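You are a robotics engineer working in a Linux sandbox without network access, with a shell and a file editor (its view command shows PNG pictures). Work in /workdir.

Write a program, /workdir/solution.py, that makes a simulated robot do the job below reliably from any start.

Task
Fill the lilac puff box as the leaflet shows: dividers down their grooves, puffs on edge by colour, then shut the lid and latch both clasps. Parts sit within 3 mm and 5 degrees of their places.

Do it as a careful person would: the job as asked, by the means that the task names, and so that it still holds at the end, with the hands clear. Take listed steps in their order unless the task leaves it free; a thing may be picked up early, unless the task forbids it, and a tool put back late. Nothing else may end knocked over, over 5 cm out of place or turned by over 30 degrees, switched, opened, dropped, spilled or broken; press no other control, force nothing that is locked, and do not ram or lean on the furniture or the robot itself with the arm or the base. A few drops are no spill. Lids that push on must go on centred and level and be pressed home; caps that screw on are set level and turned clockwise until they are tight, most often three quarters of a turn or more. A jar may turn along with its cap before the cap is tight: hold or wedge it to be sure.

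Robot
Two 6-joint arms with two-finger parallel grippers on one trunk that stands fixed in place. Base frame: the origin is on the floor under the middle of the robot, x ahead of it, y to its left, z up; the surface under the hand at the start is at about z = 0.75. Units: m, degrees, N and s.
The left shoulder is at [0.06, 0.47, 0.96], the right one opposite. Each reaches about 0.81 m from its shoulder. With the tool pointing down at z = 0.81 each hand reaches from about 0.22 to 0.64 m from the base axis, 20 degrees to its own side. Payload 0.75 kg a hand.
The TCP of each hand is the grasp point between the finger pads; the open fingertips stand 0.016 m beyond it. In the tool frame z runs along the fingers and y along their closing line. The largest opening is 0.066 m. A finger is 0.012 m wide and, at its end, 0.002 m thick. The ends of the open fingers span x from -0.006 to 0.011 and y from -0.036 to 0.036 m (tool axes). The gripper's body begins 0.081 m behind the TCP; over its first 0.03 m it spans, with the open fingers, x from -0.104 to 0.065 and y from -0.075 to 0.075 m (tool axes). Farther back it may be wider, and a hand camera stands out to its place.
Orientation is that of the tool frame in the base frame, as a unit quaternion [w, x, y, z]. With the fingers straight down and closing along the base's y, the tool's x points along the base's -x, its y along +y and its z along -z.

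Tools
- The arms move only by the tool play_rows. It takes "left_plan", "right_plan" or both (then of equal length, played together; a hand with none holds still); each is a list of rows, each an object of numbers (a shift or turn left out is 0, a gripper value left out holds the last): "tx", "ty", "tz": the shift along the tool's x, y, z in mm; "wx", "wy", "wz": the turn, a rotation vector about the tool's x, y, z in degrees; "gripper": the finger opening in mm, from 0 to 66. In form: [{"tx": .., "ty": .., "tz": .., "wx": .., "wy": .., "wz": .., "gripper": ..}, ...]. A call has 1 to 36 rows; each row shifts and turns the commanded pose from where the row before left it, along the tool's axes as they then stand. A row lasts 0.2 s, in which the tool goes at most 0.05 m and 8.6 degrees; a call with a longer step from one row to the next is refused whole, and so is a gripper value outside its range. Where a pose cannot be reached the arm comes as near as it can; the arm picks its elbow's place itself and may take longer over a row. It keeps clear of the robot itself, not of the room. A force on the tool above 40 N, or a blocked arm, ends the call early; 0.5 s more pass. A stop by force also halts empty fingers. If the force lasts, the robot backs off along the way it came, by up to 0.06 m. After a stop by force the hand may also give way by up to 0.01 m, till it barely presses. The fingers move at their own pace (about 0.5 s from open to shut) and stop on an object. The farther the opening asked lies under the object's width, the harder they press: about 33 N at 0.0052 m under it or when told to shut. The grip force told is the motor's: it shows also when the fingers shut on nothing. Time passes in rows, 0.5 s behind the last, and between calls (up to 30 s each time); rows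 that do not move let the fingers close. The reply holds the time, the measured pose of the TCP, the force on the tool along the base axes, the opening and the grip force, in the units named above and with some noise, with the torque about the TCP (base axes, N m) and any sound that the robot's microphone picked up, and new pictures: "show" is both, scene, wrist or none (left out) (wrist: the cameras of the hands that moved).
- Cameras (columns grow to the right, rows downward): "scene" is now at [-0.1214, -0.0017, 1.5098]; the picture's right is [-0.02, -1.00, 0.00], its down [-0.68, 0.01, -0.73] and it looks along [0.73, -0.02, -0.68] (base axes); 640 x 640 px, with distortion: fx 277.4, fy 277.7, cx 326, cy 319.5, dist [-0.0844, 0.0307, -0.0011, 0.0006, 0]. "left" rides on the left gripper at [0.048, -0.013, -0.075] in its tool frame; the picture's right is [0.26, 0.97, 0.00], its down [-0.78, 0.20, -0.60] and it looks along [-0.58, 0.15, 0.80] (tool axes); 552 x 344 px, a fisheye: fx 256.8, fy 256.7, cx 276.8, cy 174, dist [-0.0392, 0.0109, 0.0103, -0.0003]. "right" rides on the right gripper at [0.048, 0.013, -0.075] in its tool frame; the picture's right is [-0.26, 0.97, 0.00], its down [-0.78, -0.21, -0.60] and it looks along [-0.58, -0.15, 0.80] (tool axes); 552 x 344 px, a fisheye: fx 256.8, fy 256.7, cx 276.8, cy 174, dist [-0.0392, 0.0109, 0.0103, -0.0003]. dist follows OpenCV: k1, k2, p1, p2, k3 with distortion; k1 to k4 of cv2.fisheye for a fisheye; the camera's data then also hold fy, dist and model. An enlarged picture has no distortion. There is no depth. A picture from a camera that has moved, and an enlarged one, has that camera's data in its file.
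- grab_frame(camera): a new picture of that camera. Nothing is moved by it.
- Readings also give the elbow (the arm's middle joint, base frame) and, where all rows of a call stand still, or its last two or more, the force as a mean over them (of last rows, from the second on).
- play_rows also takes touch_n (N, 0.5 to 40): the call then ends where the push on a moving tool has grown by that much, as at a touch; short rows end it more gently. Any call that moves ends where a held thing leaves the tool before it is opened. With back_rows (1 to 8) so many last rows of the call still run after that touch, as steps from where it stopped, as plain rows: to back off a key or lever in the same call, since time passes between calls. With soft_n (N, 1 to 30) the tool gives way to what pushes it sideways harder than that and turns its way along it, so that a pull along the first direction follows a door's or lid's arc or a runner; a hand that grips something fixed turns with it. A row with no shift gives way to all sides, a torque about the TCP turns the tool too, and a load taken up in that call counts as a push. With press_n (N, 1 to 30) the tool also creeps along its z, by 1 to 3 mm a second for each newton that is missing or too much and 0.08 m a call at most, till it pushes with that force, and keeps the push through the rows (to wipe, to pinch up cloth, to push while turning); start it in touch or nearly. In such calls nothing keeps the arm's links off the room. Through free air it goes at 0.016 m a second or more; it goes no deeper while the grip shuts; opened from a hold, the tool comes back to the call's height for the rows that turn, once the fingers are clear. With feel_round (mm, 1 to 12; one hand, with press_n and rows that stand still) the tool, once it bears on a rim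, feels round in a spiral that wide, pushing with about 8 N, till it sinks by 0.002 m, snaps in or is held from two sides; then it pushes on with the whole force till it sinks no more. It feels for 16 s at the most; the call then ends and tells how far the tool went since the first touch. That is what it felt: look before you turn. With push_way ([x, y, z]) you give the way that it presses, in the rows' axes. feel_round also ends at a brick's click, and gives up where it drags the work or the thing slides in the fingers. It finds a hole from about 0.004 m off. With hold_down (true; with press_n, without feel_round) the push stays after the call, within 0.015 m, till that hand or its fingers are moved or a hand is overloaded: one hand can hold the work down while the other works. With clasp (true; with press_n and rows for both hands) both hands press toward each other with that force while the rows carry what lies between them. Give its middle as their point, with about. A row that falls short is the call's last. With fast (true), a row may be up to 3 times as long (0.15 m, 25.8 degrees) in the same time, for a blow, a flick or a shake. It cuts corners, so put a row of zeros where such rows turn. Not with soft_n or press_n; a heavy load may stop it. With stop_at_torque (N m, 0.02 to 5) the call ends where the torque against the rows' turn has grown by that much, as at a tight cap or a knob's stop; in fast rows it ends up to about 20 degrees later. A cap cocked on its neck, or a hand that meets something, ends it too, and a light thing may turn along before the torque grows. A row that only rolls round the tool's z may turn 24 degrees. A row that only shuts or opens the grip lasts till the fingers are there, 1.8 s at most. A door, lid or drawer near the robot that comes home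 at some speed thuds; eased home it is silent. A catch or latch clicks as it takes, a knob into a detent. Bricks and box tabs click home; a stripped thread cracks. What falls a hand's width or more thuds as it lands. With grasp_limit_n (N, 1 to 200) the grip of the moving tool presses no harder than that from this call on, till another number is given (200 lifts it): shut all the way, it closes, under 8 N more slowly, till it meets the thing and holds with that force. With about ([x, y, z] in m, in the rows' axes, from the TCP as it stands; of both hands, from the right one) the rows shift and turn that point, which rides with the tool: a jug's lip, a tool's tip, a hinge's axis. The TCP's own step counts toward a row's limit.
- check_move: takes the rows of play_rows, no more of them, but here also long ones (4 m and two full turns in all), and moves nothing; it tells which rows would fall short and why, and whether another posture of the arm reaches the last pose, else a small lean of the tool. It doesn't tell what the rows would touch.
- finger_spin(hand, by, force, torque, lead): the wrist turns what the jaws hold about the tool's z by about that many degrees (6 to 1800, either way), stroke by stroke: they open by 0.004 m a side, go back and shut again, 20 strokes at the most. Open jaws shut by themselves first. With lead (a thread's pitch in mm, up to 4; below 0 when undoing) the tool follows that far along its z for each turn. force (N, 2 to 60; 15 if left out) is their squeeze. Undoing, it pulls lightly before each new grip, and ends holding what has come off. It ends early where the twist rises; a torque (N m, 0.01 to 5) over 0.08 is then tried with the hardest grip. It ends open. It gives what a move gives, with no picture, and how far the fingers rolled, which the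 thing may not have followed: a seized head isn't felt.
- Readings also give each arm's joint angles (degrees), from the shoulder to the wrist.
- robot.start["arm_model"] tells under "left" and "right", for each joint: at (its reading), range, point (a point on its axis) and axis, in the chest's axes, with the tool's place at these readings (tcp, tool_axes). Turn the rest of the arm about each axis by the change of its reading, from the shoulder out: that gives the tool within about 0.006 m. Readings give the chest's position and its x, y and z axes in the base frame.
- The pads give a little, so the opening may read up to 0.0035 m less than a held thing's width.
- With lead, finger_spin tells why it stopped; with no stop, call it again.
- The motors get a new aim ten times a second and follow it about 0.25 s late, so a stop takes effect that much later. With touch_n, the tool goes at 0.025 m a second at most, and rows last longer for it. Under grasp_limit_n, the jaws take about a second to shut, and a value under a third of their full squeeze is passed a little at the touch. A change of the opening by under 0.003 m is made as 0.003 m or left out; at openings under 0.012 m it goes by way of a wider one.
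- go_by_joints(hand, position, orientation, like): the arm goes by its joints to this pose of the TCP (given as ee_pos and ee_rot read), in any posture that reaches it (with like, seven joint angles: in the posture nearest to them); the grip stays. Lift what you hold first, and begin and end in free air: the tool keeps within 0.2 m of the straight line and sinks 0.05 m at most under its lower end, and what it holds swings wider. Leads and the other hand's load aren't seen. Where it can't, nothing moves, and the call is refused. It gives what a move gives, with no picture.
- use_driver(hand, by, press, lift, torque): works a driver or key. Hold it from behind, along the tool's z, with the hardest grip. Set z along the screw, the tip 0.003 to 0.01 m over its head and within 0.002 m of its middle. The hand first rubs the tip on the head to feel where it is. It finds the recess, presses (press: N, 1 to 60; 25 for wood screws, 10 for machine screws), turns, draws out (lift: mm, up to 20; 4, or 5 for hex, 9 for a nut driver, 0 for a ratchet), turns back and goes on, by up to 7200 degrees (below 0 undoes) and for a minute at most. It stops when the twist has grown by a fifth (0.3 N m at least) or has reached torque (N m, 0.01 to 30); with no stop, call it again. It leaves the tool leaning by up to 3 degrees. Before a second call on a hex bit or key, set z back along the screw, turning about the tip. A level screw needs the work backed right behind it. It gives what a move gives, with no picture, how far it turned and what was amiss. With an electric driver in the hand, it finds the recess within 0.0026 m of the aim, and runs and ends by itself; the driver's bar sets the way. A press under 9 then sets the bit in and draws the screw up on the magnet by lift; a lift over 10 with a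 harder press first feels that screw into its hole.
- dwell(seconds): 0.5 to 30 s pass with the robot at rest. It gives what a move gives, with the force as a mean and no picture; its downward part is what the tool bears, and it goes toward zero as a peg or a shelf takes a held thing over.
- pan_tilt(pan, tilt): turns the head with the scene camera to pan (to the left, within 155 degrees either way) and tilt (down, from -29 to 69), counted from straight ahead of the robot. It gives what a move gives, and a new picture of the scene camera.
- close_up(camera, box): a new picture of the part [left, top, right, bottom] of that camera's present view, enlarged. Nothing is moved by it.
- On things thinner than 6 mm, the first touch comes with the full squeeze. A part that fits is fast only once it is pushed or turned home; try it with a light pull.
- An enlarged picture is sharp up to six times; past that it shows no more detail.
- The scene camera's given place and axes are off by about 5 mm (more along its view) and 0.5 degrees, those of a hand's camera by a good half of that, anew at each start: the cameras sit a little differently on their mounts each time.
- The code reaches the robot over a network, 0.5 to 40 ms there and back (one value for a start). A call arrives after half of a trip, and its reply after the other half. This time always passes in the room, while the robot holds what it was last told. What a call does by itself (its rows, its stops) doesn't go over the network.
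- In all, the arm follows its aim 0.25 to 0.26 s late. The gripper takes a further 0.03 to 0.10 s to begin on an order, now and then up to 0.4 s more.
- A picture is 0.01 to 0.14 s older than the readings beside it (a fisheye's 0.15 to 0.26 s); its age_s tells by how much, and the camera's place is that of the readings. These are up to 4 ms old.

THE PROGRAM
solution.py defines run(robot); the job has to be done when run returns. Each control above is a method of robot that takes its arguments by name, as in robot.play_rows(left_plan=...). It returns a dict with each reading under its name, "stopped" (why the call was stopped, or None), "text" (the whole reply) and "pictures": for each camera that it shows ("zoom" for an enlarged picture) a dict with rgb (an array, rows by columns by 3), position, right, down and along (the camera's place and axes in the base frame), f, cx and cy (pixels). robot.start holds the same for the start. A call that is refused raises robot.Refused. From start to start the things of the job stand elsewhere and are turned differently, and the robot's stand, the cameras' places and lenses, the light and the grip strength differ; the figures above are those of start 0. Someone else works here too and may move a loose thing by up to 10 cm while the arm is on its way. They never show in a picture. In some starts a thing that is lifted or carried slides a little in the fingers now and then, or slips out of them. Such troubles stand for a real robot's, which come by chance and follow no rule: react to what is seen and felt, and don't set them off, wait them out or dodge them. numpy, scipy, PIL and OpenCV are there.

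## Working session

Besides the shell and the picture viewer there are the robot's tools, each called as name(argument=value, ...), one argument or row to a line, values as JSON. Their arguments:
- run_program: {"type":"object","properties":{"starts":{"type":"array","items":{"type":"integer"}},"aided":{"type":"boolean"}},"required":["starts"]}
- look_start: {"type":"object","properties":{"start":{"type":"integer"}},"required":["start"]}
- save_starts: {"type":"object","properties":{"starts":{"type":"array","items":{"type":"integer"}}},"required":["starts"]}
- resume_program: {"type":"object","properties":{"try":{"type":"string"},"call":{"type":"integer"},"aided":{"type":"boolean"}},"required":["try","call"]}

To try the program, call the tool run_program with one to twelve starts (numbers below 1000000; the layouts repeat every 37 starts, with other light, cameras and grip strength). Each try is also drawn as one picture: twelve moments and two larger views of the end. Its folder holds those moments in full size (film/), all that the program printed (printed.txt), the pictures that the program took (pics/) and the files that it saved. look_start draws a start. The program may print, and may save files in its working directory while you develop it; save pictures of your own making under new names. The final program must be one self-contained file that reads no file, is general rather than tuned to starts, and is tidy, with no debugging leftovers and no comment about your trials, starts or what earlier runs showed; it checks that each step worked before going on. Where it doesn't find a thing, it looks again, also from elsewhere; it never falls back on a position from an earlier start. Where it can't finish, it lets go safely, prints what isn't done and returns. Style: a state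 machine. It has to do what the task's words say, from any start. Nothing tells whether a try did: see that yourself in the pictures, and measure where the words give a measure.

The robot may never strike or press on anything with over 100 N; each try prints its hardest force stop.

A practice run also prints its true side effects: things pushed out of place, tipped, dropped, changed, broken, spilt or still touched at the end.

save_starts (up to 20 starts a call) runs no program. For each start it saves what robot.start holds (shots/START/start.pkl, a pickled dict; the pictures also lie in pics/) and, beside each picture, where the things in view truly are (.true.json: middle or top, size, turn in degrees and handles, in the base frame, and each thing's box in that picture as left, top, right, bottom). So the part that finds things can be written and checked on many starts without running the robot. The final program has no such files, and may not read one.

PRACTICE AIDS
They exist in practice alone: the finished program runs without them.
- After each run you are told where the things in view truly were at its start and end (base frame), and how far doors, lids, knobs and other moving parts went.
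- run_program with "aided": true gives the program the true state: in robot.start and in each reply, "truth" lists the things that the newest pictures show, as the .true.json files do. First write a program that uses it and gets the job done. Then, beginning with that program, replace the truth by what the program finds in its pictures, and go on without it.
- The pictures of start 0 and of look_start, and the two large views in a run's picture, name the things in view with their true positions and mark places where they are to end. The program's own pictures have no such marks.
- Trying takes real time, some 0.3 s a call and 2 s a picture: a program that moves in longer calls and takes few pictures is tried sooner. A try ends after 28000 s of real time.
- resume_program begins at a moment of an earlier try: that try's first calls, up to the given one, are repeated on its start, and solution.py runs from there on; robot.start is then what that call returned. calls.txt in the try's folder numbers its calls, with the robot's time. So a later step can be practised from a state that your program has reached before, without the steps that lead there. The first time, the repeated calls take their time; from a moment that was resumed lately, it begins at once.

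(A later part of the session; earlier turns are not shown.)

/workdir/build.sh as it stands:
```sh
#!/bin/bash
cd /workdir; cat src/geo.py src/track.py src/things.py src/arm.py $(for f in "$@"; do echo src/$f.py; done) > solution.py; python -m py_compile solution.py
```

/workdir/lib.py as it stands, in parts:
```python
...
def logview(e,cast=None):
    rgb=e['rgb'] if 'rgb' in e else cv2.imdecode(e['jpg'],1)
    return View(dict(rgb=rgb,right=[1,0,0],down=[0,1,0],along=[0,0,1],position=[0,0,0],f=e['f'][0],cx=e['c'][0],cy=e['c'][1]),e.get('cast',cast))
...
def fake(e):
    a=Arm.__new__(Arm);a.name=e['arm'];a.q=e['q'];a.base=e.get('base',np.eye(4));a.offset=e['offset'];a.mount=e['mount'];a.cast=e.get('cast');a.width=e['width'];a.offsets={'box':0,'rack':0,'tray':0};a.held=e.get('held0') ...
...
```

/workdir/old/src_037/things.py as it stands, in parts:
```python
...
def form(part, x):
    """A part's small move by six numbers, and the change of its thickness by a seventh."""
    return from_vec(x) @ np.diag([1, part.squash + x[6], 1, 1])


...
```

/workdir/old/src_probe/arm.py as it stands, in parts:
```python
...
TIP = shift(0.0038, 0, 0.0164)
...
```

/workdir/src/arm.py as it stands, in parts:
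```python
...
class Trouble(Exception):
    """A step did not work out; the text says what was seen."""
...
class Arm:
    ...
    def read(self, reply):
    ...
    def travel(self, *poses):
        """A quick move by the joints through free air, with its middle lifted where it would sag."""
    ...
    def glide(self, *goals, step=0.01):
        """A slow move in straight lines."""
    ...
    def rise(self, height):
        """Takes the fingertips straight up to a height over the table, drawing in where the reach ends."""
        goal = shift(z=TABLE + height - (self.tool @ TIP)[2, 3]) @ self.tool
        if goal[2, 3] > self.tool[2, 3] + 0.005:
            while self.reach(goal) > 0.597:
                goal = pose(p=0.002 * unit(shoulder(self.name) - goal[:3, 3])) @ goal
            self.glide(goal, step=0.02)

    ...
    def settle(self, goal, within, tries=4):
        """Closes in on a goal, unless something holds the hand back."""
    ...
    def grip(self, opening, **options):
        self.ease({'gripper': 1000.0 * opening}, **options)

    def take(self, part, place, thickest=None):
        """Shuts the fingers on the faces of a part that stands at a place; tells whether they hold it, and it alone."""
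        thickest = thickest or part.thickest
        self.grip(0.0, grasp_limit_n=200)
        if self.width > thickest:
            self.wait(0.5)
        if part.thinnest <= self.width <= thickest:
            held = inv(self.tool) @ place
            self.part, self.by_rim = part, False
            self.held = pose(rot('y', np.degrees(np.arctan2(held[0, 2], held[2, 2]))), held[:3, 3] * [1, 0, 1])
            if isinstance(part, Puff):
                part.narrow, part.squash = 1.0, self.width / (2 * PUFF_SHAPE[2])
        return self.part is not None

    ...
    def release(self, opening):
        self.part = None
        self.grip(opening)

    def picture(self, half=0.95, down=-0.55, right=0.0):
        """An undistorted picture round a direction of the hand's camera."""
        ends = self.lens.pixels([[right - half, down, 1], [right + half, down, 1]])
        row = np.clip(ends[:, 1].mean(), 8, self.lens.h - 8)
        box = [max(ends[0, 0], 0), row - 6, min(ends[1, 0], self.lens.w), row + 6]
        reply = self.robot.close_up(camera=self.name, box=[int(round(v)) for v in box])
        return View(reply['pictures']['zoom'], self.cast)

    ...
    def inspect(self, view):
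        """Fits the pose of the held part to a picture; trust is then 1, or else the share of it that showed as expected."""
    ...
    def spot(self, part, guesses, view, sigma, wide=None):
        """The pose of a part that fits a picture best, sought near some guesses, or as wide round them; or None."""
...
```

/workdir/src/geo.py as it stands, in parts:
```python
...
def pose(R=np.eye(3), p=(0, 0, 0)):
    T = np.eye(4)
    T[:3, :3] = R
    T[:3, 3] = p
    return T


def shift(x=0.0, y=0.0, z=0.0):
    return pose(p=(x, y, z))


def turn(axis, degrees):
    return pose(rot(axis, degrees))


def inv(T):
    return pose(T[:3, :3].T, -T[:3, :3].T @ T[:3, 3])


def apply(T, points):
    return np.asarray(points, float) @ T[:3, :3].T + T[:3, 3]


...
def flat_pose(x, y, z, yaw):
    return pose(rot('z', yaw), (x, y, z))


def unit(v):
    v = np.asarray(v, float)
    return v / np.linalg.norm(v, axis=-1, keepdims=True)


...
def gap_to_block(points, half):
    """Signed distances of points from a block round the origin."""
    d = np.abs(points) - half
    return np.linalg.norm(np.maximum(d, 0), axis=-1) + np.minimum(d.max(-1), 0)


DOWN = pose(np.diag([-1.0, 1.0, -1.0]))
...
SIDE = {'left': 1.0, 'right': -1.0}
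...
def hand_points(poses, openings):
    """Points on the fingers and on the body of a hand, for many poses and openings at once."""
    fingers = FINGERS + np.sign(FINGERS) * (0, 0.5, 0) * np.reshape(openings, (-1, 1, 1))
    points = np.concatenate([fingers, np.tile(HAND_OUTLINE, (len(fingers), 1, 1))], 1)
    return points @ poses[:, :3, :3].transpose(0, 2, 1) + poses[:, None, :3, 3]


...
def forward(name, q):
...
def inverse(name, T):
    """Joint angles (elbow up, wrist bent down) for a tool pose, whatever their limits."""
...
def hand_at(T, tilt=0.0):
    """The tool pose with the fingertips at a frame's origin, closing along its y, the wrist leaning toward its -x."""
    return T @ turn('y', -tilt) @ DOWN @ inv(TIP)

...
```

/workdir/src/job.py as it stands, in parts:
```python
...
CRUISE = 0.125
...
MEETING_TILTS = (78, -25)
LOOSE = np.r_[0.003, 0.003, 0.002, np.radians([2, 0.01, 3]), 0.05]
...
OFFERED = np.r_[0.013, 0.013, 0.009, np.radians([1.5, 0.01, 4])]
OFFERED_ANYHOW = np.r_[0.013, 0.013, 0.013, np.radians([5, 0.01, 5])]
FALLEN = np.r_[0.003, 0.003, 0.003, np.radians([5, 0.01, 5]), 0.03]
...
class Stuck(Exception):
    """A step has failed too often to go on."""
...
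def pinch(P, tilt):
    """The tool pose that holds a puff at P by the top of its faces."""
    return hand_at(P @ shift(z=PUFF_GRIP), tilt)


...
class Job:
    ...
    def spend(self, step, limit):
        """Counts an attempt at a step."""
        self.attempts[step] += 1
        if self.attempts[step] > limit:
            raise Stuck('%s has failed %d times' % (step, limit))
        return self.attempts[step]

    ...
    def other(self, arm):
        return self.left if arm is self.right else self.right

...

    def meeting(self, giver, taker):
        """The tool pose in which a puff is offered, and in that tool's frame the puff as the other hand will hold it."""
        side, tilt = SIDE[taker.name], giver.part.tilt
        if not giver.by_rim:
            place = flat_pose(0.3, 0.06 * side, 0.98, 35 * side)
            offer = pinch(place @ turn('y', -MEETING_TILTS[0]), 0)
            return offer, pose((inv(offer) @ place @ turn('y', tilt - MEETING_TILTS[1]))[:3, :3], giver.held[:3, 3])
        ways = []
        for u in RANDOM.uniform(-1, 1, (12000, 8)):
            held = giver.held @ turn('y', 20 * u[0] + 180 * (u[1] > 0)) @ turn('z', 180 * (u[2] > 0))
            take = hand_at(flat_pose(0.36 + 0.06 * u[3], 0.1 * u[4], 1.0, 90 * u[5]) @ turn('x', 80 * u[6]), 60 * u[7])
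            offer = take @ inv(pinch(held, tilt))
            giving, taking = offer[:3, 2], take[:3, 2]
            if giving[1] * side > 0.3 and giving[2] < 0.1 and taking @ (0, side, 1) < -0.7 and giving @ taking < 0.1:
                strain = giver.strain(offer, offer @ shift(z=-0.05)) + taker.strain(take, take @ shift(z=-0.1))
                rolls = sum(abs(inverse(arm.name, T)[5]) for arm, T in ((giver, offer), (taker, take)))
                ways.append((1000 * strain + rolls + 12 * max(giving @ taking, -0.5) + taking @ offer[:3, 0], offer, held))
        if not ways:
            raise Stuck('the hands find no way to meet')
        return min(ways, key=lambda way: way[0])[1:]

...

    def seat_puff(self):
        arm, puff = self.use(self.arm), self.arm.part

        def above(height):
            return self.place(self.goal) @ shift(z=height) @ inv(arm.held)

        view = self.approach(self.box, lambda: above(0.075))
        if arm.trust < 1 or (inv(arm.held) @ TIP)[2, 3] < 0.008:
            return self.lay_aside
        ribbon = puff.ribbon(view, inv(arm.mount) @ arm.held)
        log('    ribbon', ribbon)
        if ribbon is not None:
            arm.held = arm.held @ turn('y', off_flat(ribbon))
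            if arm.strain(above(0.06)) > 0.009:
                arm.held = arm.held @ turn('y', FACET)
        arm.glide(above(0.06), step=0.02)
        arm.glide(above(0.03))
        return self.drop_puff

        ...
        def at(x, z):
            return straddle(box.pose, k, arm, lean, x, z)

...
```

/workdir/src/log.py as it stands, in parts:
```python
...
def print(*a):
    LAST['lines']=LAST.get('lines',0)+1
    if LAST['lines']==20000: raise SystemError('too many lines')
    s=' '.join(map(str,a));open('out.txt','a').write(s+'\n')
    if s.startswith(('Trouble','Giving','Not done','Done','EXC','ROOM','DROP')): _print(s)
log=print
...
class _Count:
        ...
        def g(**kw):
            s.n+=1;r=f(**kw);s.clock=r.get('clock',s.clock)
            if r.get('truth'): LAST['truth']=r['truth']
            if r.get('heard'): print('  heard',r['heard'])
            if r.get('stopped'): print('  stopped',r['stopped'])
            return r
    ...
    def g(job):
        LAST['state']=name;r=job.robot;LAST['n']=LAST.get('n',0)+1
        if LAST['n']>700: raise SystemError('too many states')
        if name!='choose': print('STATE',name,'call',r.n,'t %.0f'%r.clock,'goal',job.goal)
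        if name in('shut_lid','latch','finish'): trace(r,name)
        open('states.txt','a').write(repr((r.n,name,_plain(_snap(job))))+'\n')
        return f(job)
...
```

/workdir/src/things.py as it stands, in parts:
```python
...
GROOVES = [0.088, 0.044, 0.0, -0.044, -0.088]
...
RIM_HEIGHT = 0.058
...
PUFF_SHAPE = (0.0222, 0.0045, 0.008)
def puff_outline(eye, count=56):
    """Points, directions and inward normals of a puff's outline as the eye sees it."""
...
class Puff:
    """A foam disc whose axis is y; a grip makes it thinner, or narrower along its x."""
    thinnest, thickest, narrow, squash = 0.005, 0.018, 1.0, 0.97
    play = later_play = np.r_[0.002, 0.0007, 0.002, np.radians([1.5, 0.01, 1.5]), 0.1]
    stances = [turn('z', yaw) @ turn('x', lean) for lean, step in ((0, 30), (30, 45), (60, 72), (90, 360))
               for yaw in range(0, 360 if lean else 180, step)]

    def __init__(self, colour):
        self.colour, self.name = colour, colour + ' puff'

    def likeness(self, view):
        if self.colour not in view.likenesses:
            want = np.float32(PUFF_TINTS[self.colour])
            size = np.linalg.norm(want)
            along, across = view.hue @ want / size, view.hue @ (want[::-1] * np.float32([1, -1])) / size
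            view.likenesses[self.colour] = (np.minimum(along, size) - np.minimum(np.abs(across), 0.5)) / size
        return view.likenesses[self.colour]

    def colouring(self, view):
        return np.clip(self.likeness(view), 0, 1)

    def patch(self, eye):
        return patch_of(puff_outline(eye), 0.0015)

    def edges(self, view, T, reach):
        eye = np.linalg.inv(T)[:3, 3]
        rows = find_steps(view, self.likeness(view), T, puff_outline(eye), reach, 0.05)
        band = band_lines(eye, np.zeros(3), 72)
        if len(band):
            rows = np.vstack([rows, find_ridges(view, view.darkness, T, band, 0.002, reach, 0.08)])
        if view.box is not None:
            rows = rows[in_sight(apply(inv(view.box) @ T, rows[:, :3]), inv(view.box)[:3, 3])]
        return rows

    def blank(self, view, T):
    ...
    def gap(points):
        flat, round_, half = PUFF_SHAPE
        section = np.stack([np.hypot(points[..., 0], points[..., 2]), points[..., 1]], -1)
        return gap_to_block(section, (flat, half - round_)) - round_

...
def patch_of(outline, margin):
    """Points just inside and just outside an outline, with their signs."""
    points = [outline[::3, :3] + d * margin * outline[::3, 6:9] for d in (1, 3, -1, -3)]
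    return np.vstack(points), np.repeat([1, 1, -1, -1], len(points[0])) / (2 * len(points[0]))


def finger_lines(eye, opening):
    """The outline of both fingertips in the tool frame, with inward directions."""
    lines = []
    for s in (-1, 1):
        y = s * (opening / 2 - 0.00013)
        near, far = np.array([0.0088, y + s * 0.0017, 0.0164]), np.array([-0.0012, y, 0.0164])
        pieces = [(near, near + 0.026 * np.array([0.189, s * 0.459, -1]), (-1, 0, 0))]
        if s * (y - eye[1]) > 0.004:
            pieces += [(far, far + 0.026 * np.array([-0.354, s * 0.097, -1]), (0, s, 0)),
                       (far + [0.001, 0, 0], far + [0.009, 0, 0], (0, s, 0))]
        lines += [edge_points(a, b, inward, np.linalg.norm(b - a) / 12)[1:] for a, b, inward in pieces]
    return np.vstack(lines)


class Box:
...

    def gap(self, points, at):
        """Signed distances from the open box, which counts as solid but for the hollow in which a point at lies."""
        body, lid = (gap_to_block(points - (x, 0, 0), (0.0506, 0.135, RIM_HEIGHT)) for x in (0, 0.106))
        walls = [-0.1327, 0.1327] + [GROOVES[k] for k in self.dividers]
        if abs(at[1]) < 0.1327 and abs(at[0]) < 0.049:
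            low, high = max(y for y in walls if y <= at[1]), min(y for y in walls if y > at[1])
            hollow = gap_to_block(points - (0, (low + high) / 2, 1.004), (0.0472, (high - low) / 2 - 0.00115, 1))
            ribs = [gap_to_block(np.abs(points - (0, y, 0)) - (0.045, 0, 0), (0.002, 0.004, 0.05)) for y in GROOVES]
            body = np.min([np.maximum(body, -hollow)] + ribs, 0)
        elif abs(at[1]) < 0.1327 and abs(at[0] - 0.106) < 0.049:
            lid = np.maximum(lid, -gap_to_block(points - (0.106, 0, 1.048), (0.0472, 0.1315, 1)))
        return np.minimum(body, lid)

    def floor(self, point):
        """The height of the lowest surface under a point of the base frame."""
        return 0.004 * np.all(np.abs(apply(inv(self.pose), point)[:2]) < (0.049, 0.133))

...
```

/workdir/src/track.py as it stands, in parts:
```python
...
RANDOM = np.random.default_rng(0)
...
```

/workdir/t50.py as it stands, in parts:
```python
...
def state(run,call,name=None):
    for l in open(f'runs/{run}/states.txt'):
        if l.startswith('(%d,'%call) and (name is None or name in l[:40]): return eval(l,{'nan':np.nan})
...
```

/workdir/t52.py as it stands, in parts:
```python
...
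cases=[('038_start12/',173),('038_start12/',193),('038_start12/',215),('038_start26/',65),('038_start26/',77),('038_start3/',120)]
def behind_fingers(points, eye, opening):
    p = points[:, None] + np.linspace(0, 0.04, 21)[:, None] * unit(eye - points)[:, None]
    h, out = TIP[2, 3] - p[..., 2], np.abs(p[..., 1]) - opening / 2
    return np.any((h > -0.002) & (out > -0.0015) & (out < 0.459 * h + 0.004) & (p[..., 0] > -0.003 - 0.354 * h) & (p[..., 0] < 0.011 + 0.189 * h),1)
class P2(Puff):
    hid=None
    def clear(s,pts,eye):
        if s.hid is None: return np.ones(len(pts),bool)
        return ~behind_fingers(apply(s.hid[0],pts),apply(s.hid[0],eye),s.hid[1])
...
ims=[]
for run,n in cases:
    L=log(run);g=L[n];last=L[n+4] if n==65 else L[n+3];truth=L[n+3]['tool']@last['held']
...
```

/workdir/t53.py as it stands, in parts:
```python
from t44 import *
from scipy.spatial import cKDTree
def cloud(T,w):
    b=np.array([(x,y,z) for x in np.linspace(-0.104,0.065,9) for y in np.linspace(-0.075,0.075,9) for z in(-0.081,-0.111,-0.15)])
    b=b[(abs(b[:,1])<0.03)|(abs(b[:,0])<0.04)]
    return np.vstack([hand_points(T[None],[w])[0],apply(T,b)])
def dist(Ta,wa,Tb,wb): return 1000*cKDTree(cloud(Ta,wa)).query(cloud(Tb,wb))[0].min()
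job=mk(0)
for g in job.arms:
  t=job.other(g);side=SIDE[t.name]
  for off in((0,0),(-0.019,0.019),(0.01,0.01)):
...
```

```bash
cd /workdir && awk 'NR>=170 && NR<=215' runs/038_start26/out.txt | cut -c1-220; cat t50.py | head -20; cat t44.py | head -30
```

```text
STATE regroup call 269 t 412 goal 1
STATE find_stray call 272 t 415 goal 1
  60 r box ok  s 0.42 n 23 moved [-0.9 -1.3 -0. ] tip [ 153.8 -171.2  203.7] [ 0.3 -9.7  3.4]
  60    spot brown puff s 0.98 n 54 [ 24.   -5.1 -26.9] [  3.3  59.9 105.1]
    stray [ 211.  -201.4   22. ] [11.2 56.3 90.4] [-0.74  0.06  0.67]
  61 r box NO  s 0.50 n 1 moved [-0.  -0.2 -0. ] tip [ 193.3 -204.2  124.1] [  19.7   12.4 -114.4]
  61    spot brown puff s 1.00 n 55 [ 13.8  -3.2 -19. ] [78.4 -0.8  0.6]
    stray [ 219.5 -205.2   11.8] [ 77.7 -11.8 -13. ] [0.04 0.2  0.98]
    before brown puff [((4, 115, 30), -1, 90), ((219, -211, 8), -30, 0)]
STATE pick_stray call 279 t 426 goal 1
    grip 4.4 63.4 [ 220.4 -204.8    8.1] [ -2.1 -14.8  41.7] entry [ 0.   -0.01 -2.27]
  62 r box NO  s 0.00 n 0 moved [0. 0. 0.] tip [ 214.3 -204.8   40.7] [ -2.1 -15.   41.7]
  62    spot brown puff s 0.84 n 46 [-1.3 -2.5  2.4] [12.4  0.6 -1.3]
    stray [ 218.4 -207.2    8.3] [ 90.2 -12.1 -12.6] [ 0.   -0.02  1.  ]
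    grip 4.5 65.7 [ 218.9 -205.9    4.4] [  5.4 -15.4  32.4] entry [-0.   -0.05 -1.18]
  63 r tray NO  s 0.00 n 0 moved [0. 0. 0.] tip [284.   65.2  31.5] [  4.7 -15.2  26.1]
  63    spot brown puff s 0.84 n 54 [-0.7  1.6  0.5] [-0.4 -0.  -1. ]
    stray [ 218.6 -207.1    8.5] [ 89.9 -11.3 -13.5] [ 0.02 -0.01  1.  ]
    reached [-0.   0.1  0.8] [-0.  -0.1  0. ]
    width 0.044
  64    spot brown puff s 0.73 n 47 [-0.1  0.5  0.8] [-1.1 -0.  -1.7]
    after brown puff [((4, 115, 30), -1, 90), ((206, -219, 129), -31, 1)]
STATE hand_over call 297 t 460 goal 1
  65    held ok s 0.77 n 50 by [-0.  -0.4  0.2] [ 0.1 -0.   0.2] at [ 206.1 -214.8  128.7] [49.8 92.2 92.7]
  66    spot brown puff s 0.60 n 47 [-23.   -0.5 -30.6] [-1.8  0.  -3.5]
  67    spot brown puff s 0.55 n 42 [1.4 0.1 7.8] [ 0.6 -0.   2.4]
  68    held NO 0.33 s 0.65 n 49 by [0. 0. 0.] [0. 0. 0.] at [-45.5 -42.3 234.4] [-60.8  47.8 -34.3]
STATE hand_over call 310 t 481 goal 1
  69    held ok s 0.68 n 50 by [-18.8  -0.1  18.9] [0.6 0.  1.8] at [-40.5 -18.3 244.7] [-59.4  48.5 -33. ]
  70    spot brown puff s 0.82 n 63 [1.7 4.2 5.4] [ 1.1  0.1 -3.2]
  71    spot brown puff s 0.89 n 68 [-0.2  0.8 -0.4] [-0.3 -0.  -0.5]
  heard thud
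  stopped stopped in row 6 (left hand): the force on the tool passed its limit at 43 N (the readings are from after the stop) (hand on the other arm); the commanded pose is now the measured one
Trouble: the left arm was stopped: stopped in row 6 (left hand): the force on the tool passed its limit at 43 N (the readings are from after the stop) (hand on the other arm); the commanded pose is now the measured one
STATE regroup call 323 t 514 goal 1
STATE survey call 326 t 518 goal 1
  stopped stopped in row 4 (left hand): the force on the tool passed its limit at 44 N (the readings are from after the stop) (hand on the other arm); the commanded pose is now the measured one
Trouble: the left arm was stopped: stopped in row 4 (left hand): the force on the tool passed its limit at 44 N (the readings are from after the stop) (hand on the other arm); the commanded pose is now the measured one
STATE regroup call 328 t 521 goal 1
Trouble: the brown puff has left the fingers
STATE regroup call 330 t 523 goal 1
  stopped stopped in row 11 (left hand): the force on the tool passed its limit at 40 N (the readings are from after the stop) (hand on the other arm); the commanded pose is now the measured one
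Trouble: the left arm was stopped: stopped in row 11 (left hand): the force on the tool passed its limit at 40 N (the readings are from after the stop) (hand on the other arm); the commanded pose is now the measured one
STATE regroup call 334 t 528 goal 1
  stopped stopped in row 10 (left hand): the force on the tool passed its limit at 40 N (the readings are from after the stop) (hand on the other arm); the commanded pose is now the measured one
Trouble: the left arm was stopped: stopped in row 10 (left hand): the force on the tool passed its limit at 40 N (the readings are from after the stop) (hand on the other arm); the commanded pose is now the measured one
from lib import *
from collections import Counter
import sys
def state(run,call,name=None):
    for l in open(f'runs/{run}/states.txt'):
        if l.startswith('(%d,'%call) and (name is None or name in l[:40]): return eval(l,{'nan':np.nan})
if __name__=='__main__':
  for call in (297,310,388,401):
    n,name,d=state('038_start26',call,'hand_over')
    for a in('left','right'):
        q=np.array(d['armstate'][a]['q'][1]);T=forward(a,q);print(call,a,np.degrees(q).round(),T[:3,3].round(2),'z',T[:3,2].round(2),bool(d['armstate'][a]['part']))
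  q=np.array(state('038_start26',310,'hand_over')[2]['armstate']['left']['q'][1])
  offer=pinch(flat_pose(0.3,-0.06,0.98,-35)@turn('y',-78),0);q1=inverse('left',offer);print(np.degrees(q1).round())
  for t in np.linspace(0,1,6): T=forward('left',q+(q1-q)*t);print(T[:3,3].round(2),T[:3,2].round(2),apply(T,HAND_OUTLINE)[:,1].min().round(2))
import sys,time
sys.argv=['x']
from sim import *
import sim
def mk(i):
    S.update(bad={},rng=np.random.default_rng(i),state='x')
    class R: Refused=KeyError
    job=Job.__new__(Job);job.robot=R;job.arms=job.left,job.right=A(0,'left'),A(0,'right');job.box,job.rack,job.tray=Box(),Rack(),Tray();job.arm=job.left;job.goal=None;job.strays=[];job.doubts=set();job.surveyed=True;job.attempts=Counter();S['job']=job
    for t,T in zip((job.box,job.rack,job.tray),truth(i)): t.pose=t.home=T
    job.tray.sort_colours();job.box.dividers=set(range(5))
    for a in job.arms: a.by_rim=False
    return job
if __name__=='__main__':
  job=mk(0)
  for g in job.arms:
    t=job.other(g)
    for ang in (0,20,45,70,90,110,135,160):
        for tilt in (4,24):
            p=Puff('pink');p.tilt=tilt;g.part=p;g.by_rim=True
            axis=np.array([np.sin(np.radians(ang)),0,np.cos(np.radians(ang))])
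            g.held=pose(np.column_stack([(0,1,0),axis,np.cross((0,1,0),axis)]),(0.0038,0,0.0164-0.004+0.0065*np.sin(np.radians(ang))))
            t0=time.time()
            try: offer,held=job.meeting(g,t)
            except Stuck as e: print(g.name,ang,tilt,e);continue
            take=pinch(offer@held,tilt)
            # clearance between the two hands
            pg=apply(offer,np.vstack([finger_points(0.066),HAND_OUTLINE]));pt=apply(take,np.vstack([finger_points(0.03),HAND_OUTLINE]))
            d=np.linalg.norm(pg[:,None]-pt,axis=2)
            print(g.name,ang,tilt,'t %.1f'%(time.time()-t0),'giving',offer[:3,2].round(2),'taking',take[:3,2].round(2),'dot %.2f'%(offer[:3,2]@take[:3,2]),'strain %.0f %.0f'%(1000*g.strain(offer),1000*t.strain(take)),'gap %.0f'%(1000*d.min()),'q',np.degrees(inverse(g.name,offer)).round(),np.degrees(inverse(t.name,take)).round())
```

View /workdir/runs/038_start26/film/05_484s.png

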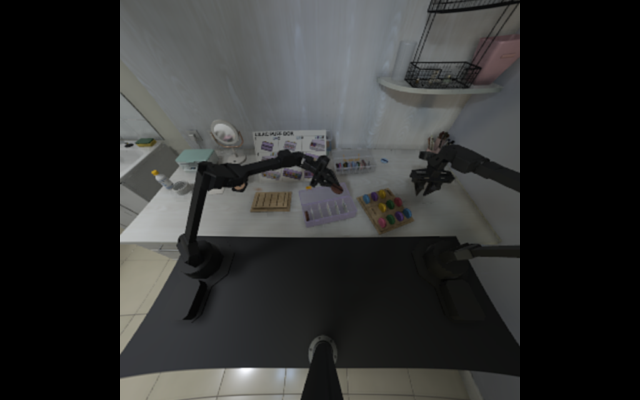

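```bash
cd /workdir && cat > t54.py <<'E'
from t50 import *
for call,name in ((310,'hand_over'),(323,'regroup'),(326,'survey'),(328,'regroup'),(330,'regroup'),(334,'regroup'),(338,'regroup'),(350,'regroup'),(354,'regroup')):
    n,name,d=state('038_start26',call,name)
    for a in('left','right'):
        s=d['armstate'][a];q=np.array(s['q'][1]);c=np.array(s['command'][1]);T=forward(a,q);print(call,a,np.degrees(q).round(),'cmd',np.degrees(c).round(),T[:3,3].round(3),'z',T[:3,2].round(2),'x',T[:3,0].round(2),bool(s['part']),'%.1f'%(1e3*s['width']))
L=log('038_start26/')
for n in (69,70,71): e=L[n];print(n,e['arm'],np.degrees(e['q']).round(),e['tool'][:3,3],e['tool'][:3,2],e['tool'][:3,0])
n,name,d=state('038_start26',310,'hand_over');print(d['armstate']['left']['part'],d['armstate']['left']['held'])
E
python t54.py
```

```text
310 left [-43.  40.  70. -79.  71.  -2.] cmd [-43.  38.  69. -79.  71.  -2.] [ 0.35 -0.05  1.  ] z [-0.46 -0.85 -0.28] x [-0.88  0.38  0.29] True 10.0
310 right [ 17. -20. 123.  -1.  77.  15.] cmd [ 16. -21. 122.  -1.  77.  15.] [ 0.3 -0.4  1. ] z [ 0.02 -0.01 -1.  ] x [-1.   -0.04 -0.02] False 65.9
323 left [ -86.   13.  114.  100.   51. -126.] cmd [ -86.   12.  114.  100.   50. -126.] [ 0.24 -0.    1.  ] z [ 0.8  -0.54 -0.28] x [-0.24  0.14 -0.96] False 14.3
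323 right [51. 22. 75. 25. 81. 80.] cmd [51. 21. 75. 25. 81. 80.] [ 0.29 -0.05  1.  ] z [-0.29  0.29 -0.91] x [-0.78  0.48  0.4 ] True 12.7
326 left [ -94.    7.  120.   95.   56. -125.] cmd [ -95.    6.  120.   95.   56. -124.] [0.19 0.03 1.01] z [ 0.79 -0.55 -0.28] x [-0.23  0.16 -0.96] False 0.0
326 right [55. 22. 74. 28. 79. 80.] cmd [55. 21. 74. 28. 79. 80.] [ 0.26 -0.02  1.01] z [-0.32  0.35 -0.88] x [-0.8   0.4   0.45] True 9.2
328 left [ -94.    6.  121.   94.   56. -121.] cmd [ -94.    5.  120.   94.   56. -121.] [0.2  0.03 1.02] z [ 0.79 -0.54 -0.29] x [-0.22  0.19 -0.96] False 0.0
328 right [55. 22. 74. 28. 79. 80.] cmd [55. 21. 74. 28. 79. 80.] [ 0.26 -0.02  1.01] z [-0.32  0.35 -0.88] x [-0.8   0.4   0.45] True 9.2
330 left [ -94.    6.  121.   94.   56. -121.] cmd [ -94.    5.  120.   94.   56. -121.] [0.2  0.03 1.02] z [ 0.79 -0.54 -0.29] x [-0.22  0.19 -0.96] False 0.0
330 right [60. 22. 73. 32. 76. 80.] cmd [60. 21. 73. 32. 76. 80.] [0.22 0.01 1.02] z [-0.37  0.4  -0.84] x [-0.81  0.31  0.5 ] False 2.2
334 left [-103.    2.  124.   89.   63. -119.] cmd [-103.    1.  123.   89.   63. -119.] [0.14 0.06 1.03] z [ 0.78 -0.56 -0.28] x [-0.2   0.2  -0.96] False 0.0
334 right [60. 22. 73. 32. 76. 80.] cmd [60. 21. 73. 32. 76. 80.] [0.22 0.01 1.02] z [-0.37  0.4  -0.84] x [-0.81  0.31  0.5 ] False 2.2
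338 left [-111.   -1.  125.   85.   69. -118.] cmd [-111.   -2.  125.   85.   69. -118.] [0.11 0.07 1.04] z [ 0.77 -0.57 -0.27] x [-0.18  0.2  -0.96] False 0.0
338 right [66. 22. 72. 35. 75. 80.] cmd [66. 21. 72. 35. 75. 80.] [0.17 0.04 1.04] z [-0.43  0.42 -0.8 ] x [-0.81  0.23  0.55] False 2.4
350 left [-130.   -4.  122.   79.   85. -115.] cmd [-130.   -4.  122.   79.   85. -115.] [0.02 0.11 1.08] z [ 0.76 -0.61 -0.21] x [-0.13  0.17 -0.98] False 0.0
350 right [76. 22. 69. 43. 68. 81.] cmd [76. 21. 69. 43. 68. 81.] [0.07 0.08 1.07] z [-0.53  0.5  -0.69] x [-0.77  0.05  0.63] False 2.4
354 left [-134.   -3.  119.   78.   90. -115.] cmd [-134.   -3.  119.   78.   90. -115.] [-0.    0.12  1.09] z [ 0.77 -0.61 -0.19] x [-0.12  0.15 -0.98] False 0.0
354 right [79. 22. 68. 45. 65. 81.] cmd [79. 21. 68. 45. 65. 81.] [0.04 0.1  1.09] z [-0.55  0.53 -0.64] x [-0.76  0.01  0.65] False 1.9
69 left [-43.  40.  70. -79.  71.  -2.] [ 0.34 -0.06  0.99] [-0.48 -0.83 -0.3 ] [-0.87  0.42  0.24]
70 right [48. 25. 63. 24. 96. 83.] [ 0.31 -0.07  1.04] [-0.36  0.24 -0.9 ] [-0.74  0.52  0.43]
71 right [50. 22. 72. 25. 85. 80.] [ 0.3  -0.06  1.01] [-0.33  0.29 -0.9 ] [-0.75  0.5   0.43]
('obj', 'Puff', {'colour': 'brown', 'name': 'brown puff', 'placer': 'right', 'drift': (0.0003, 0), 'tilt': 12, 'narrow': 1.0, 'play': ('nd', [0.002, 0.0007, 0.002, 0.02618, 0.000175, 0.02618, 0.1]), 'squash': 0.625}) ('nd', [[-0.977709, 0.0, -0.209965, 0.007475], [0.0, 1.0, 0.0, 0.0], [0.209965, 0.0, -0.977709, 0.03502], [0.0, 0.0, 0.0, 1.0]])
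```

```bash
cd /workdir && cp -r src old/src_038 && python t52.py 2>&1 | tail -20; sed -i 's/^for run,n in cases:/OFFERED_ANYHOW=np.r_[0.007,0.007,0.007,np.radians([4,0.01,4])]\nfor run,n in cases:/' t52.py; python t52.py | tail -20; python t53.py | cut -c1-60
```

```text
038_start12/ 173 giver held [ 0.4  0.2 16.1] [-72.3 -71.1  68.5] w 43.0
   prior [ 2.6 -4.7  2. ] old [-2.2  0.3 10.3] | [-2.4  0.4 10.9] | [-3.8  2.5 13.1]
   prior [-2.2  0.2 10.3] old [-2.6  0.5  5.1] | [-3.1  0.7  5.9] | [-5.3  3.8  9. ]
038_start12/ 193 giver held [ 6.9  0.2 14.7] [-126.4 -128.     0.5] w 43.0
   prior [-4.4 -5.3 -1.1] old [-0.4  3.5  5.2] | [-2.3  3.2  9.7] | [ 3.   1.2 -5.5]
   prior [-0.3  3.3  5.4] old [ 1.5  1.7 -0.9] | [0.2 2.2 1. ] | [ 2.3  1.9 -3.3]
038_start12/ 215 giver held [ 6.3  0.3 14.6] [31.9 32.3 84.9] w 43.7
   prior [-5.4 -8.5  5.4] old [-5.7 -0.5 11.1] | [-5.8 -0.5 11.6] | [ 0.6  0.  -3.6]
   prior [-5.6 -1.6 11.1] old [-4.2 -1.6  5.8] | [-4.2 -1.6  5.9] | [ 0.7 -0.5 -2.5]
038_start26/ 65 giver held [ 6.5 -0.1 14. ] [-56.1 -57.5  75.1] w 44.0
   prior [-1.7  0.7 -6.3] old [-13.2   1.   30.2] | [-11.4   1.6  26. ] | [ 0.5 -2.1 -2.5]
   prior [-13.    1.9  30.2] old [-14.3   1.8  22.4] | None | [-0.4 -2.4 -2. ]
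038_start26/ 77 giver held [ 3.  -0.4 12.7] [-38.1 -38.1  84. ] w 43.7
   prior [-1.3  3.  -8.3] old [-5.9  1.4 15.7] | [-5.   1.2 13.2] | [-2.5  0.7  6.8]
   prior [-5.9  1.3 15.7] old [-3.6  1.1  6.8] | [-6.7  1.5 12.2] | [-1.5  0.6  2.8]
038_start3/ 120 giver held [-1.8  0.6 18.3] [-116.3 -107.7   30.3] w 45.8
   prior [-3.4 -7.8  4.3] old [ 1.4 -0.8  4.2] | [ 1.7 -0.7  3.2] | [ 1.5 -0.8  3.9]
   prior [ 1.5 -1.2  4.1] old [ 0.8 -0.8  1.1] | [ 0.9 -0.8  0.9] | [ 0.9 -0.7  0.9]
038_start12/ 173 giver held [ 0.4  0.2 16.1] [-72.3 -71.1  68.5] w 43.0
   prior [ 2.6 -4.7  2. ] old [-2.2  0.3 10.3] | [ 6.1 -1.1 -9.2] | [-2.   0.2  9.7]
   prior [-2.2  0.2 10.3] old [-2.6  0.5  5.1] | [ 5.4 -0.7 -8.2] | [-2.7  0.4  5.1]
038_start12/ 193 giver held [ 6.9  0.2 14.7] [-126.4 -128.     0.5] w 43.0
   prior [-4.4 -5.3 -1.1] old [-0.4  3.5  5.2] | [0.9 2.  1.6] | [ 2.2  1.6 -2.9]
   prior [-0.3  3.3  5.4] old [ 1.5  1.7 -0.9] | [ 1.6  1.7 -1.4] | [ 2.   2.  -2.4]
038_start12/ 215 giver held [ 6.3  0.3 14.6] [31.9 32.3 84.9] w 43.7
   prior [-5.4 -8.5  5.4] old [-5.7 -0.5 11.1] | [-5.8 -0.5 11.6] | [-0.8 -0.  -0.1]
   prior [-5.6 -1.6 11.1] old [-4.2 -1.6  5.8] | [-4.2 -1.6  5.9] | [-0.6 -0.9 -0.4]
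038_start26/ 65 giver held [ 6.5 -0.1 14. ] [-56.1 -57.5  75.1] w 44.0
   prior [-1.7  0.7 -6.3] old [-13.2   1.   30.2] | [-11.7   1.6  26.7] | [ 0.6 -2.2 -2.7]
   prior [-13.    1.9  30.2] old [-14.3   1.8  22.4] | None | [-0.5 -2.4 -2. ]
038_start26/ 77 giver held [ 3.  -0.4 12.7] [-38.1 -38.1  84. ] w 43.7
   prior [-1.3  3.  -8.3] old [-5.9  1.4 15.7] | [-6.5  1.4 17.3] | [-1.4  0.6  3.9]
   prior [-5.9  1.3 15.7] old [-3.6  1.1  6.8] | [-7.   1.6 12.8] | [-0.6  0.3  1.1]
038_start3/ 120 giver held [-1.8  0.6 18.3] [-116.3 -107.7   30.3] w 45.8
   prior [-3.4 -7.8  4.3] old [ 1.4 -0.8  4.2] | [ 1.6 -0.8  3.7] | [ 1.5 -0.8  3.7]
   prior [ 1.5 -1.2  4.1] old [ 0.8 -0.8  1.1] | [ 0.9 -0.8  0.9] | [ 0.9 -0.7  0.8]
left (0, 0) 4 at 23 [69, 75, 108, 129, 160, 188] via [69, 75
left (0, 0) 8 at 23 [71, 76, 109, 130, 160, 188] via [71, 76
left (0, 0) 30 at 27 [76, 79, 110, 133, 164, 192] via [76, 8
left (-0.019, 0.019) 4 at 6 [47, 56, 86, 105, 138, 168] via 
left (-0.019, 0.019) 8 at 6 [48, 56, 86, 106, 139, 169] via 
left (-0.019, 0.019) 30 at 6 [54, 59, 86, 108, 142, 173] via
left (0.01, 0.01) 4 at 26 [64, 73, 102, 130, 158, 184] via [
left (0.01, 0.01) 8 at 26 [65, 74, 103, 131, 159, 185] via [
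left (0.01, 0.01) 30 at 26 [70, 76, 108, 133, 162, 188] via 
right (0, 0) 4 at 23 [69, 75, 108, 129, 160, 188] via [69, 7
right (0, 0) 8 at 23 [71, 76, 109, 130, 160, 188] via [71, 7
right (0, 0) 30 at 27 [76, 79, 110, 133, 164, 192] via [76, 
right (-0.019, 0.019) 4 at 6 [47, 56, 86, 105, 138, 168] via
right (-0.019, 0.019) 8 at 6 [48, 56, 86, 106, 139, 169] via
right (-0.019, 0.019) 30 at 6 [54, 59, 86, 108, 142, 173] vi
right (0.01, 0.01) 4 at 26 [64, 73, 102, 130, 158, 184] via 
right (0.01, 0.01) 8 at 26 [65, 74, 103, 131, 159, 185] via 
right (0.01, 0.01) 30 at 26 [70, 76, 108, 133, 162, 188] via
```

```bash
cd /workdir && python - <<'E'
import re
p='src/things.py';s=open(p).read()
s=s.replace('''    stances = [turn('z', yaw) @ turn('x', lean) for lean, step in ((0, 30), (30, 45), (60, 72), (90, 360))
               for yaw in range(0, 360 if lean else 180, step)]

    def __init__(self, colour):
        self.colour, self.name = colour, colour + ' puff'
''','''    stances = [turn('z', yaw) @ turn('x', lean) for lean, step in ((0, 30), (30, 45), (60, 72), (90, 360))
               for yaw in range(0, 360 if lean else 180, step)]

    def __init__(self, colour):
        self.colour, self.name, self.covering = colour, colour + ' puff', None

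    def uncovered(self, rows, eye):
        """Leaves out the points that the covering fingers hide."""
        if self.covering is None:
            return rows
        held, opening = self.covering
        return rows[~behind_fingers(apply(held, rows[:, :3]), apply(held, eye), opening)]
''')
s=s.replace("return patch_of(puff_outline(eye), 0.0015)","return patch_of(self.uncovered(puff_outline(eye), eye), 0.0015)")
s=s.replace('''inv(view.box)[:3, 3])]
        return rows
''','''inv(view.box)[:3, 3])]
        return self.uncovered(rows, eye)
''')
s=s.replace('''def finger_lines(eye, opening):''','''def behind_fingers(points, eye, opening):
    """Which points, in a tool's frame, its fingers hide from an eye."""
    p = points[:, None] + np.linspace(0, 0.04, 21)[:, None] * unit(eye - points)[:, None]
    x, out, h = p[..., 0], np.abs(p[..., 1]) - opening / 2, TIP[2, 3] - p[..., 2]
    return np.any((h > -0.002) & (out > -0.0015) & (out < 0.459 * h + 0.004) & (x > -0.003 - 0.354 * h) & (x < 0.011 + 0.189 * h), 1)


def finger_lines(eye, opening):''')
a=s.index('    def gap(self, points, at):\n        """Signed distances from the open box');b=s.index('    def floor(self, point):')
s=s[:a]+'''    def gap(self, points, at):
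        """Signed distances from the open box; for a part at a point within it, all but that hollow counts as solid."""
        over = points[..., 2] - RIM_HEIGHT
        if abs(at[1]) < 0.1327 and abs(at[0]) < 0.049:
            walls = [-0.1327, 0.1327] + [GROOVES[k] for k in self.dividers]
            low, high = max(y for y in walls if y <= at[1]), min(y for y in walls if y > at[1])
            hollow = gap_to_block(points - (0, (low + high) / 2, 1.004), (0.0472, (high - low) / 2 - 0.00115, 1))
            ribs = [gap_to_block(np.abs(points - (0, y, 0)) - (0.045, 0, 0), (0.002, 0.004, 0.05)) for y in GROOVES]
            return np.min([np.maximum(over, -hollow)] + ribs, 0)
        if abs(at[1]) < 0.1327 and abs(at[0] - 0.106) < 0.049:
            return np.maximum(over, -gap_to_block(points - (0.106, 0, 1.048), (0.0472, 0.1315, 1)))
        return gap_to_block(points - (0.053, 0, 0), (0.1036, 0.135, RIM_HEIGHT))

'''+s[b:]
open(p,'w').write(s)

p='src/arm.py';s=open(p).read()
s=s.replace("part.narrow, part.squash = 1.0, self.width / (2 * PUFF_SHAPE[2])","part.narrow, part.squash, part.covering = 1.0, self.width / (2 * PUFF_SHAPE[2]), None")
open(p,'w').write(s)

p='src/job.py';s=open(p).read()
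s=s.replace("OFFERED_ANYHOW = np.r_[0.013, 0.013, 0.013, np.radians([5, 0.01, 5])]","OFFERED_ANYHOW = np.r_[0.007, 0.007, 0.007, np.radians([4, 0.01, 4])]")
a=s.index('    def meeting(self, giver, taker):');b=s.index('    def seat_puff(self):')
s=s[:a]+'''    def meeting(self, giver, taker, tilt):
        """The tool pose in which a puff is offered, and in that tool's frame the puff as the other hand will hold it."""
        side = SIDE[taker.name]
        if not giver.by_rim:
            place = flat_pose(0.3, 0.06 * side, 0.98, 35 * side)
            offer = pinch(place @ turn('y', -MEETING_TILTS[0]), 0)
            return offer, pose((inv(offer) @ place @ turn('y', tilt - MEETING_TILTS[1]))[:3, :3], giver.held[:3, 3])
        ways = []
        for u in RANDOM.uniform(-1, 1, (12000, 8)):
            held = giver.held @ turn('y', 20 * u[0] + 180 * (u[1] > 0)) @ turn('z', 180 * (u[2] > 0))
            take = hand_at(flat_pose(0.36 + 0.06 * u[3], 0.1 * u[4], 1.0, 90 * u[5]) @ turn('x', 80 * u[6]), 60 * u[7])
            offer = take @ inv(pinch(held, tilt))
            giving, taking = offer[:3, 2], take[:3, 2]
            if giving[1] * side > 0.3 and giving[2] < 0.1 and taking @ (0, side, 1) < -0.7 and giving @ taking < 0.1:
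                strain = giver.strain(offer, offer @ shift(z=-0.05)) + taker.strain(take, take @ shift(z=-0.1))
                rolls = sum(abs(inverse(arm.name, T)[5]) for arm, T in ((giver, offer), (taker, take)))
                ways.append((1000 * strain + rolls + 12 * max(giving @ taking, -0.5) + taking @ offer[:3, 0], offer, held))
        if not ways:
            raise Stuck('the hands find no way to meet')
        return min(ways, key=lambda way: way[0])[1:]

    def hand_over(self):
        """A puff that has slid so far that the hands would get in each other's way is laid aside instead."""
        giver, taker, puff = self.arm, self.other(self.arm), self.arm.part
        side, tilt = SIDE[taker.name], puff.tilt * (puff.placer == taker.name)
        self.spend('handing over', 40)
        giver.rise(CRUISE)
        giver.inspect(giver.picture())
        offer, held = self.meeting(giver, taker, tilt)
        hands = hand_points(np.array([np.eye(4), pinch(held, tilt)]), (giver.width, 0.02))
        if not giver.by_rim and np.linalg.norm(hands[0][:, None] - hands[1], axis=2).min() < 0.013:
            return self.lay_aside
        taker.rise(CRUISE)
        taker.grip(0.03)
        taker.travel(shift(0.3, 0.25 * side, 1.04) @ DOWN)
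        giver.travel(offer)
        P, spin, opening = giver.tool @ giver.held, inv(giver.held) @ held, 0.066 if giver.by_rim else 0.03
        puff.covering = (giver.held @ form(puff, np.zeros(7)), giver.width) if giver.by_rim else None

        def short(distance):
            return pinch(P @ spin, tilt) @ shift(z=-distance)

        taker.travel(short(0.1), short(0.05))
        for distance, wide in ((0.015, OFFERED_ANYHOW if giver.by_rim else OFFERED), (0.0, None)):
            P = taker.spot(puff, [P], taker.picture(), LOOSE, wide)
            if P is None:
                raise Trouble('the offered puff does not show')
            taker.glide(short(distance))
        taker.settle(short(0.0), 0.0015)
        if not taker.take(puff, P @ spin):
            raise Trouble('the fingers shut on no puff in the hand-over')
        giver.grip(opening)
        if giver.width < opening - 0.008:
            giver.grip(0.0)
            taker.release(0.03)
            raise Trouble('the fingers of one hand lie over those of the other')
        self.arm, giver.part = taker, None
        giver.travel(giver.tool @ shift(z=-0.05), shift(0.3, -0.4 * side, 1.0) @ DOWN)
        taker.inspect(taker.picture())
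        return self.carry_puff

'''+s[b:]
open(p,'w').write(s)
E
cat > t52b.py <<'E'
from lib import *
cases=[('038_start12/',173),('038_start12/',193),('038_start12/',215),('038_start26/',65),('038_start26/',77),('038_start3/',120)]
for run,n in cases:
    L=log(run);g=L[n];last=L[n+4] if n==65 else L[n+3];truth=L[n+3]['tool']@last['held']
    for rep in range(3):
      o=''
      for k in(1,2):
        e=L[n+k];a=fake(e);name,guess,T0=e['spots'][0];v=logview(e)
        err=lambda T:'None' if T is None else str((1e3*(inv(a.tool)@T-inv(a.tool)@truth)[:3,3]).round(1))
        p=Puff(name.split()[0]);p.narrow=(g['width']+0.002)/0.054;p.covering=(g['held']@form(p,np.zeros(7)),g['width'])
        T=a.spot(p,[guess if k==1 else T],v,LOOSE,OFFERED_ANYHOW if k==1 else None);o+=' | '+err(T)
      print(run,n,o)
E
python t52b.py; grep -h "^  .*width\|release" /dev/null; python - <<'E'
import glob,re
# widths after the giver's release are not logged; look at states following hand_over
E
```

```text
038_start12/ 173  | [-2.2  0.3 10.3] | [-4.2  1.9  7.5]
038_start12/ 173  | [-2.4  0.4 10.7] | [-4.2  1.9  7.6]
038_start12/ 173  | [-2.4  0.4 10.9] | [-4.1  1.8  7.5]
038_start12/ 193  | [ 3.8  0.8 -8.4] | [ 3.3  1.6 -5.7]
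038_start12/ 193  | [ 1.5  1.9 -0.6] | [ 1.6  2.1 -1.8]
038_start12/ 193  | [ 1.8  1.8 -1.6] | [ 1.8  2.1 -2.1]
038_start12/ 215  | [-0.3 -0.  -1.3] | [-0.1 -0.8 -1.3]
038_start12/ 215  | [-0.4 -0.  -1.2] | [-0.  -0.7 -1.3]
038_start12/ 215  | [ 0.5  0.1 -3.2] | [ 0.9 -0.2 -2.8]
038_start26/ 65  | [ 0.5 -2.  -2.6] | [-0.4 -2.4 -2. ]
038_start26/ 65  | [ 0.4 -2.1 -2.2] | [-0.5 -2.4 -1.9]
038_start26/ 65  | [ 0.8 -2.3 -3.4] | [-0.4 -2.4 -2. ]
038_start26/ 77  | [-0.3  0.5  1. ] | [ 0.5  0.  -0.9]
038_start26/ 77  | [-1.8  0.6  4.8] | [-0.9  0.4  1.6]
038_start26/ 77  | [-1.3  0.6  3.6] | [-0.5  0.3  0.9]
038_start3/ 120  | [ 1.4 -0.8  4.2] | [ 0.9 -0.8  0.9]
038_start3/ 120  | [ 1.6 -0.8  3.6] | [ 0.9 -0.8  0.9]
038_start3/ 120  | [ 1.3 -0.9  4.7] | [ 0.9 -0.8  0.9]
```

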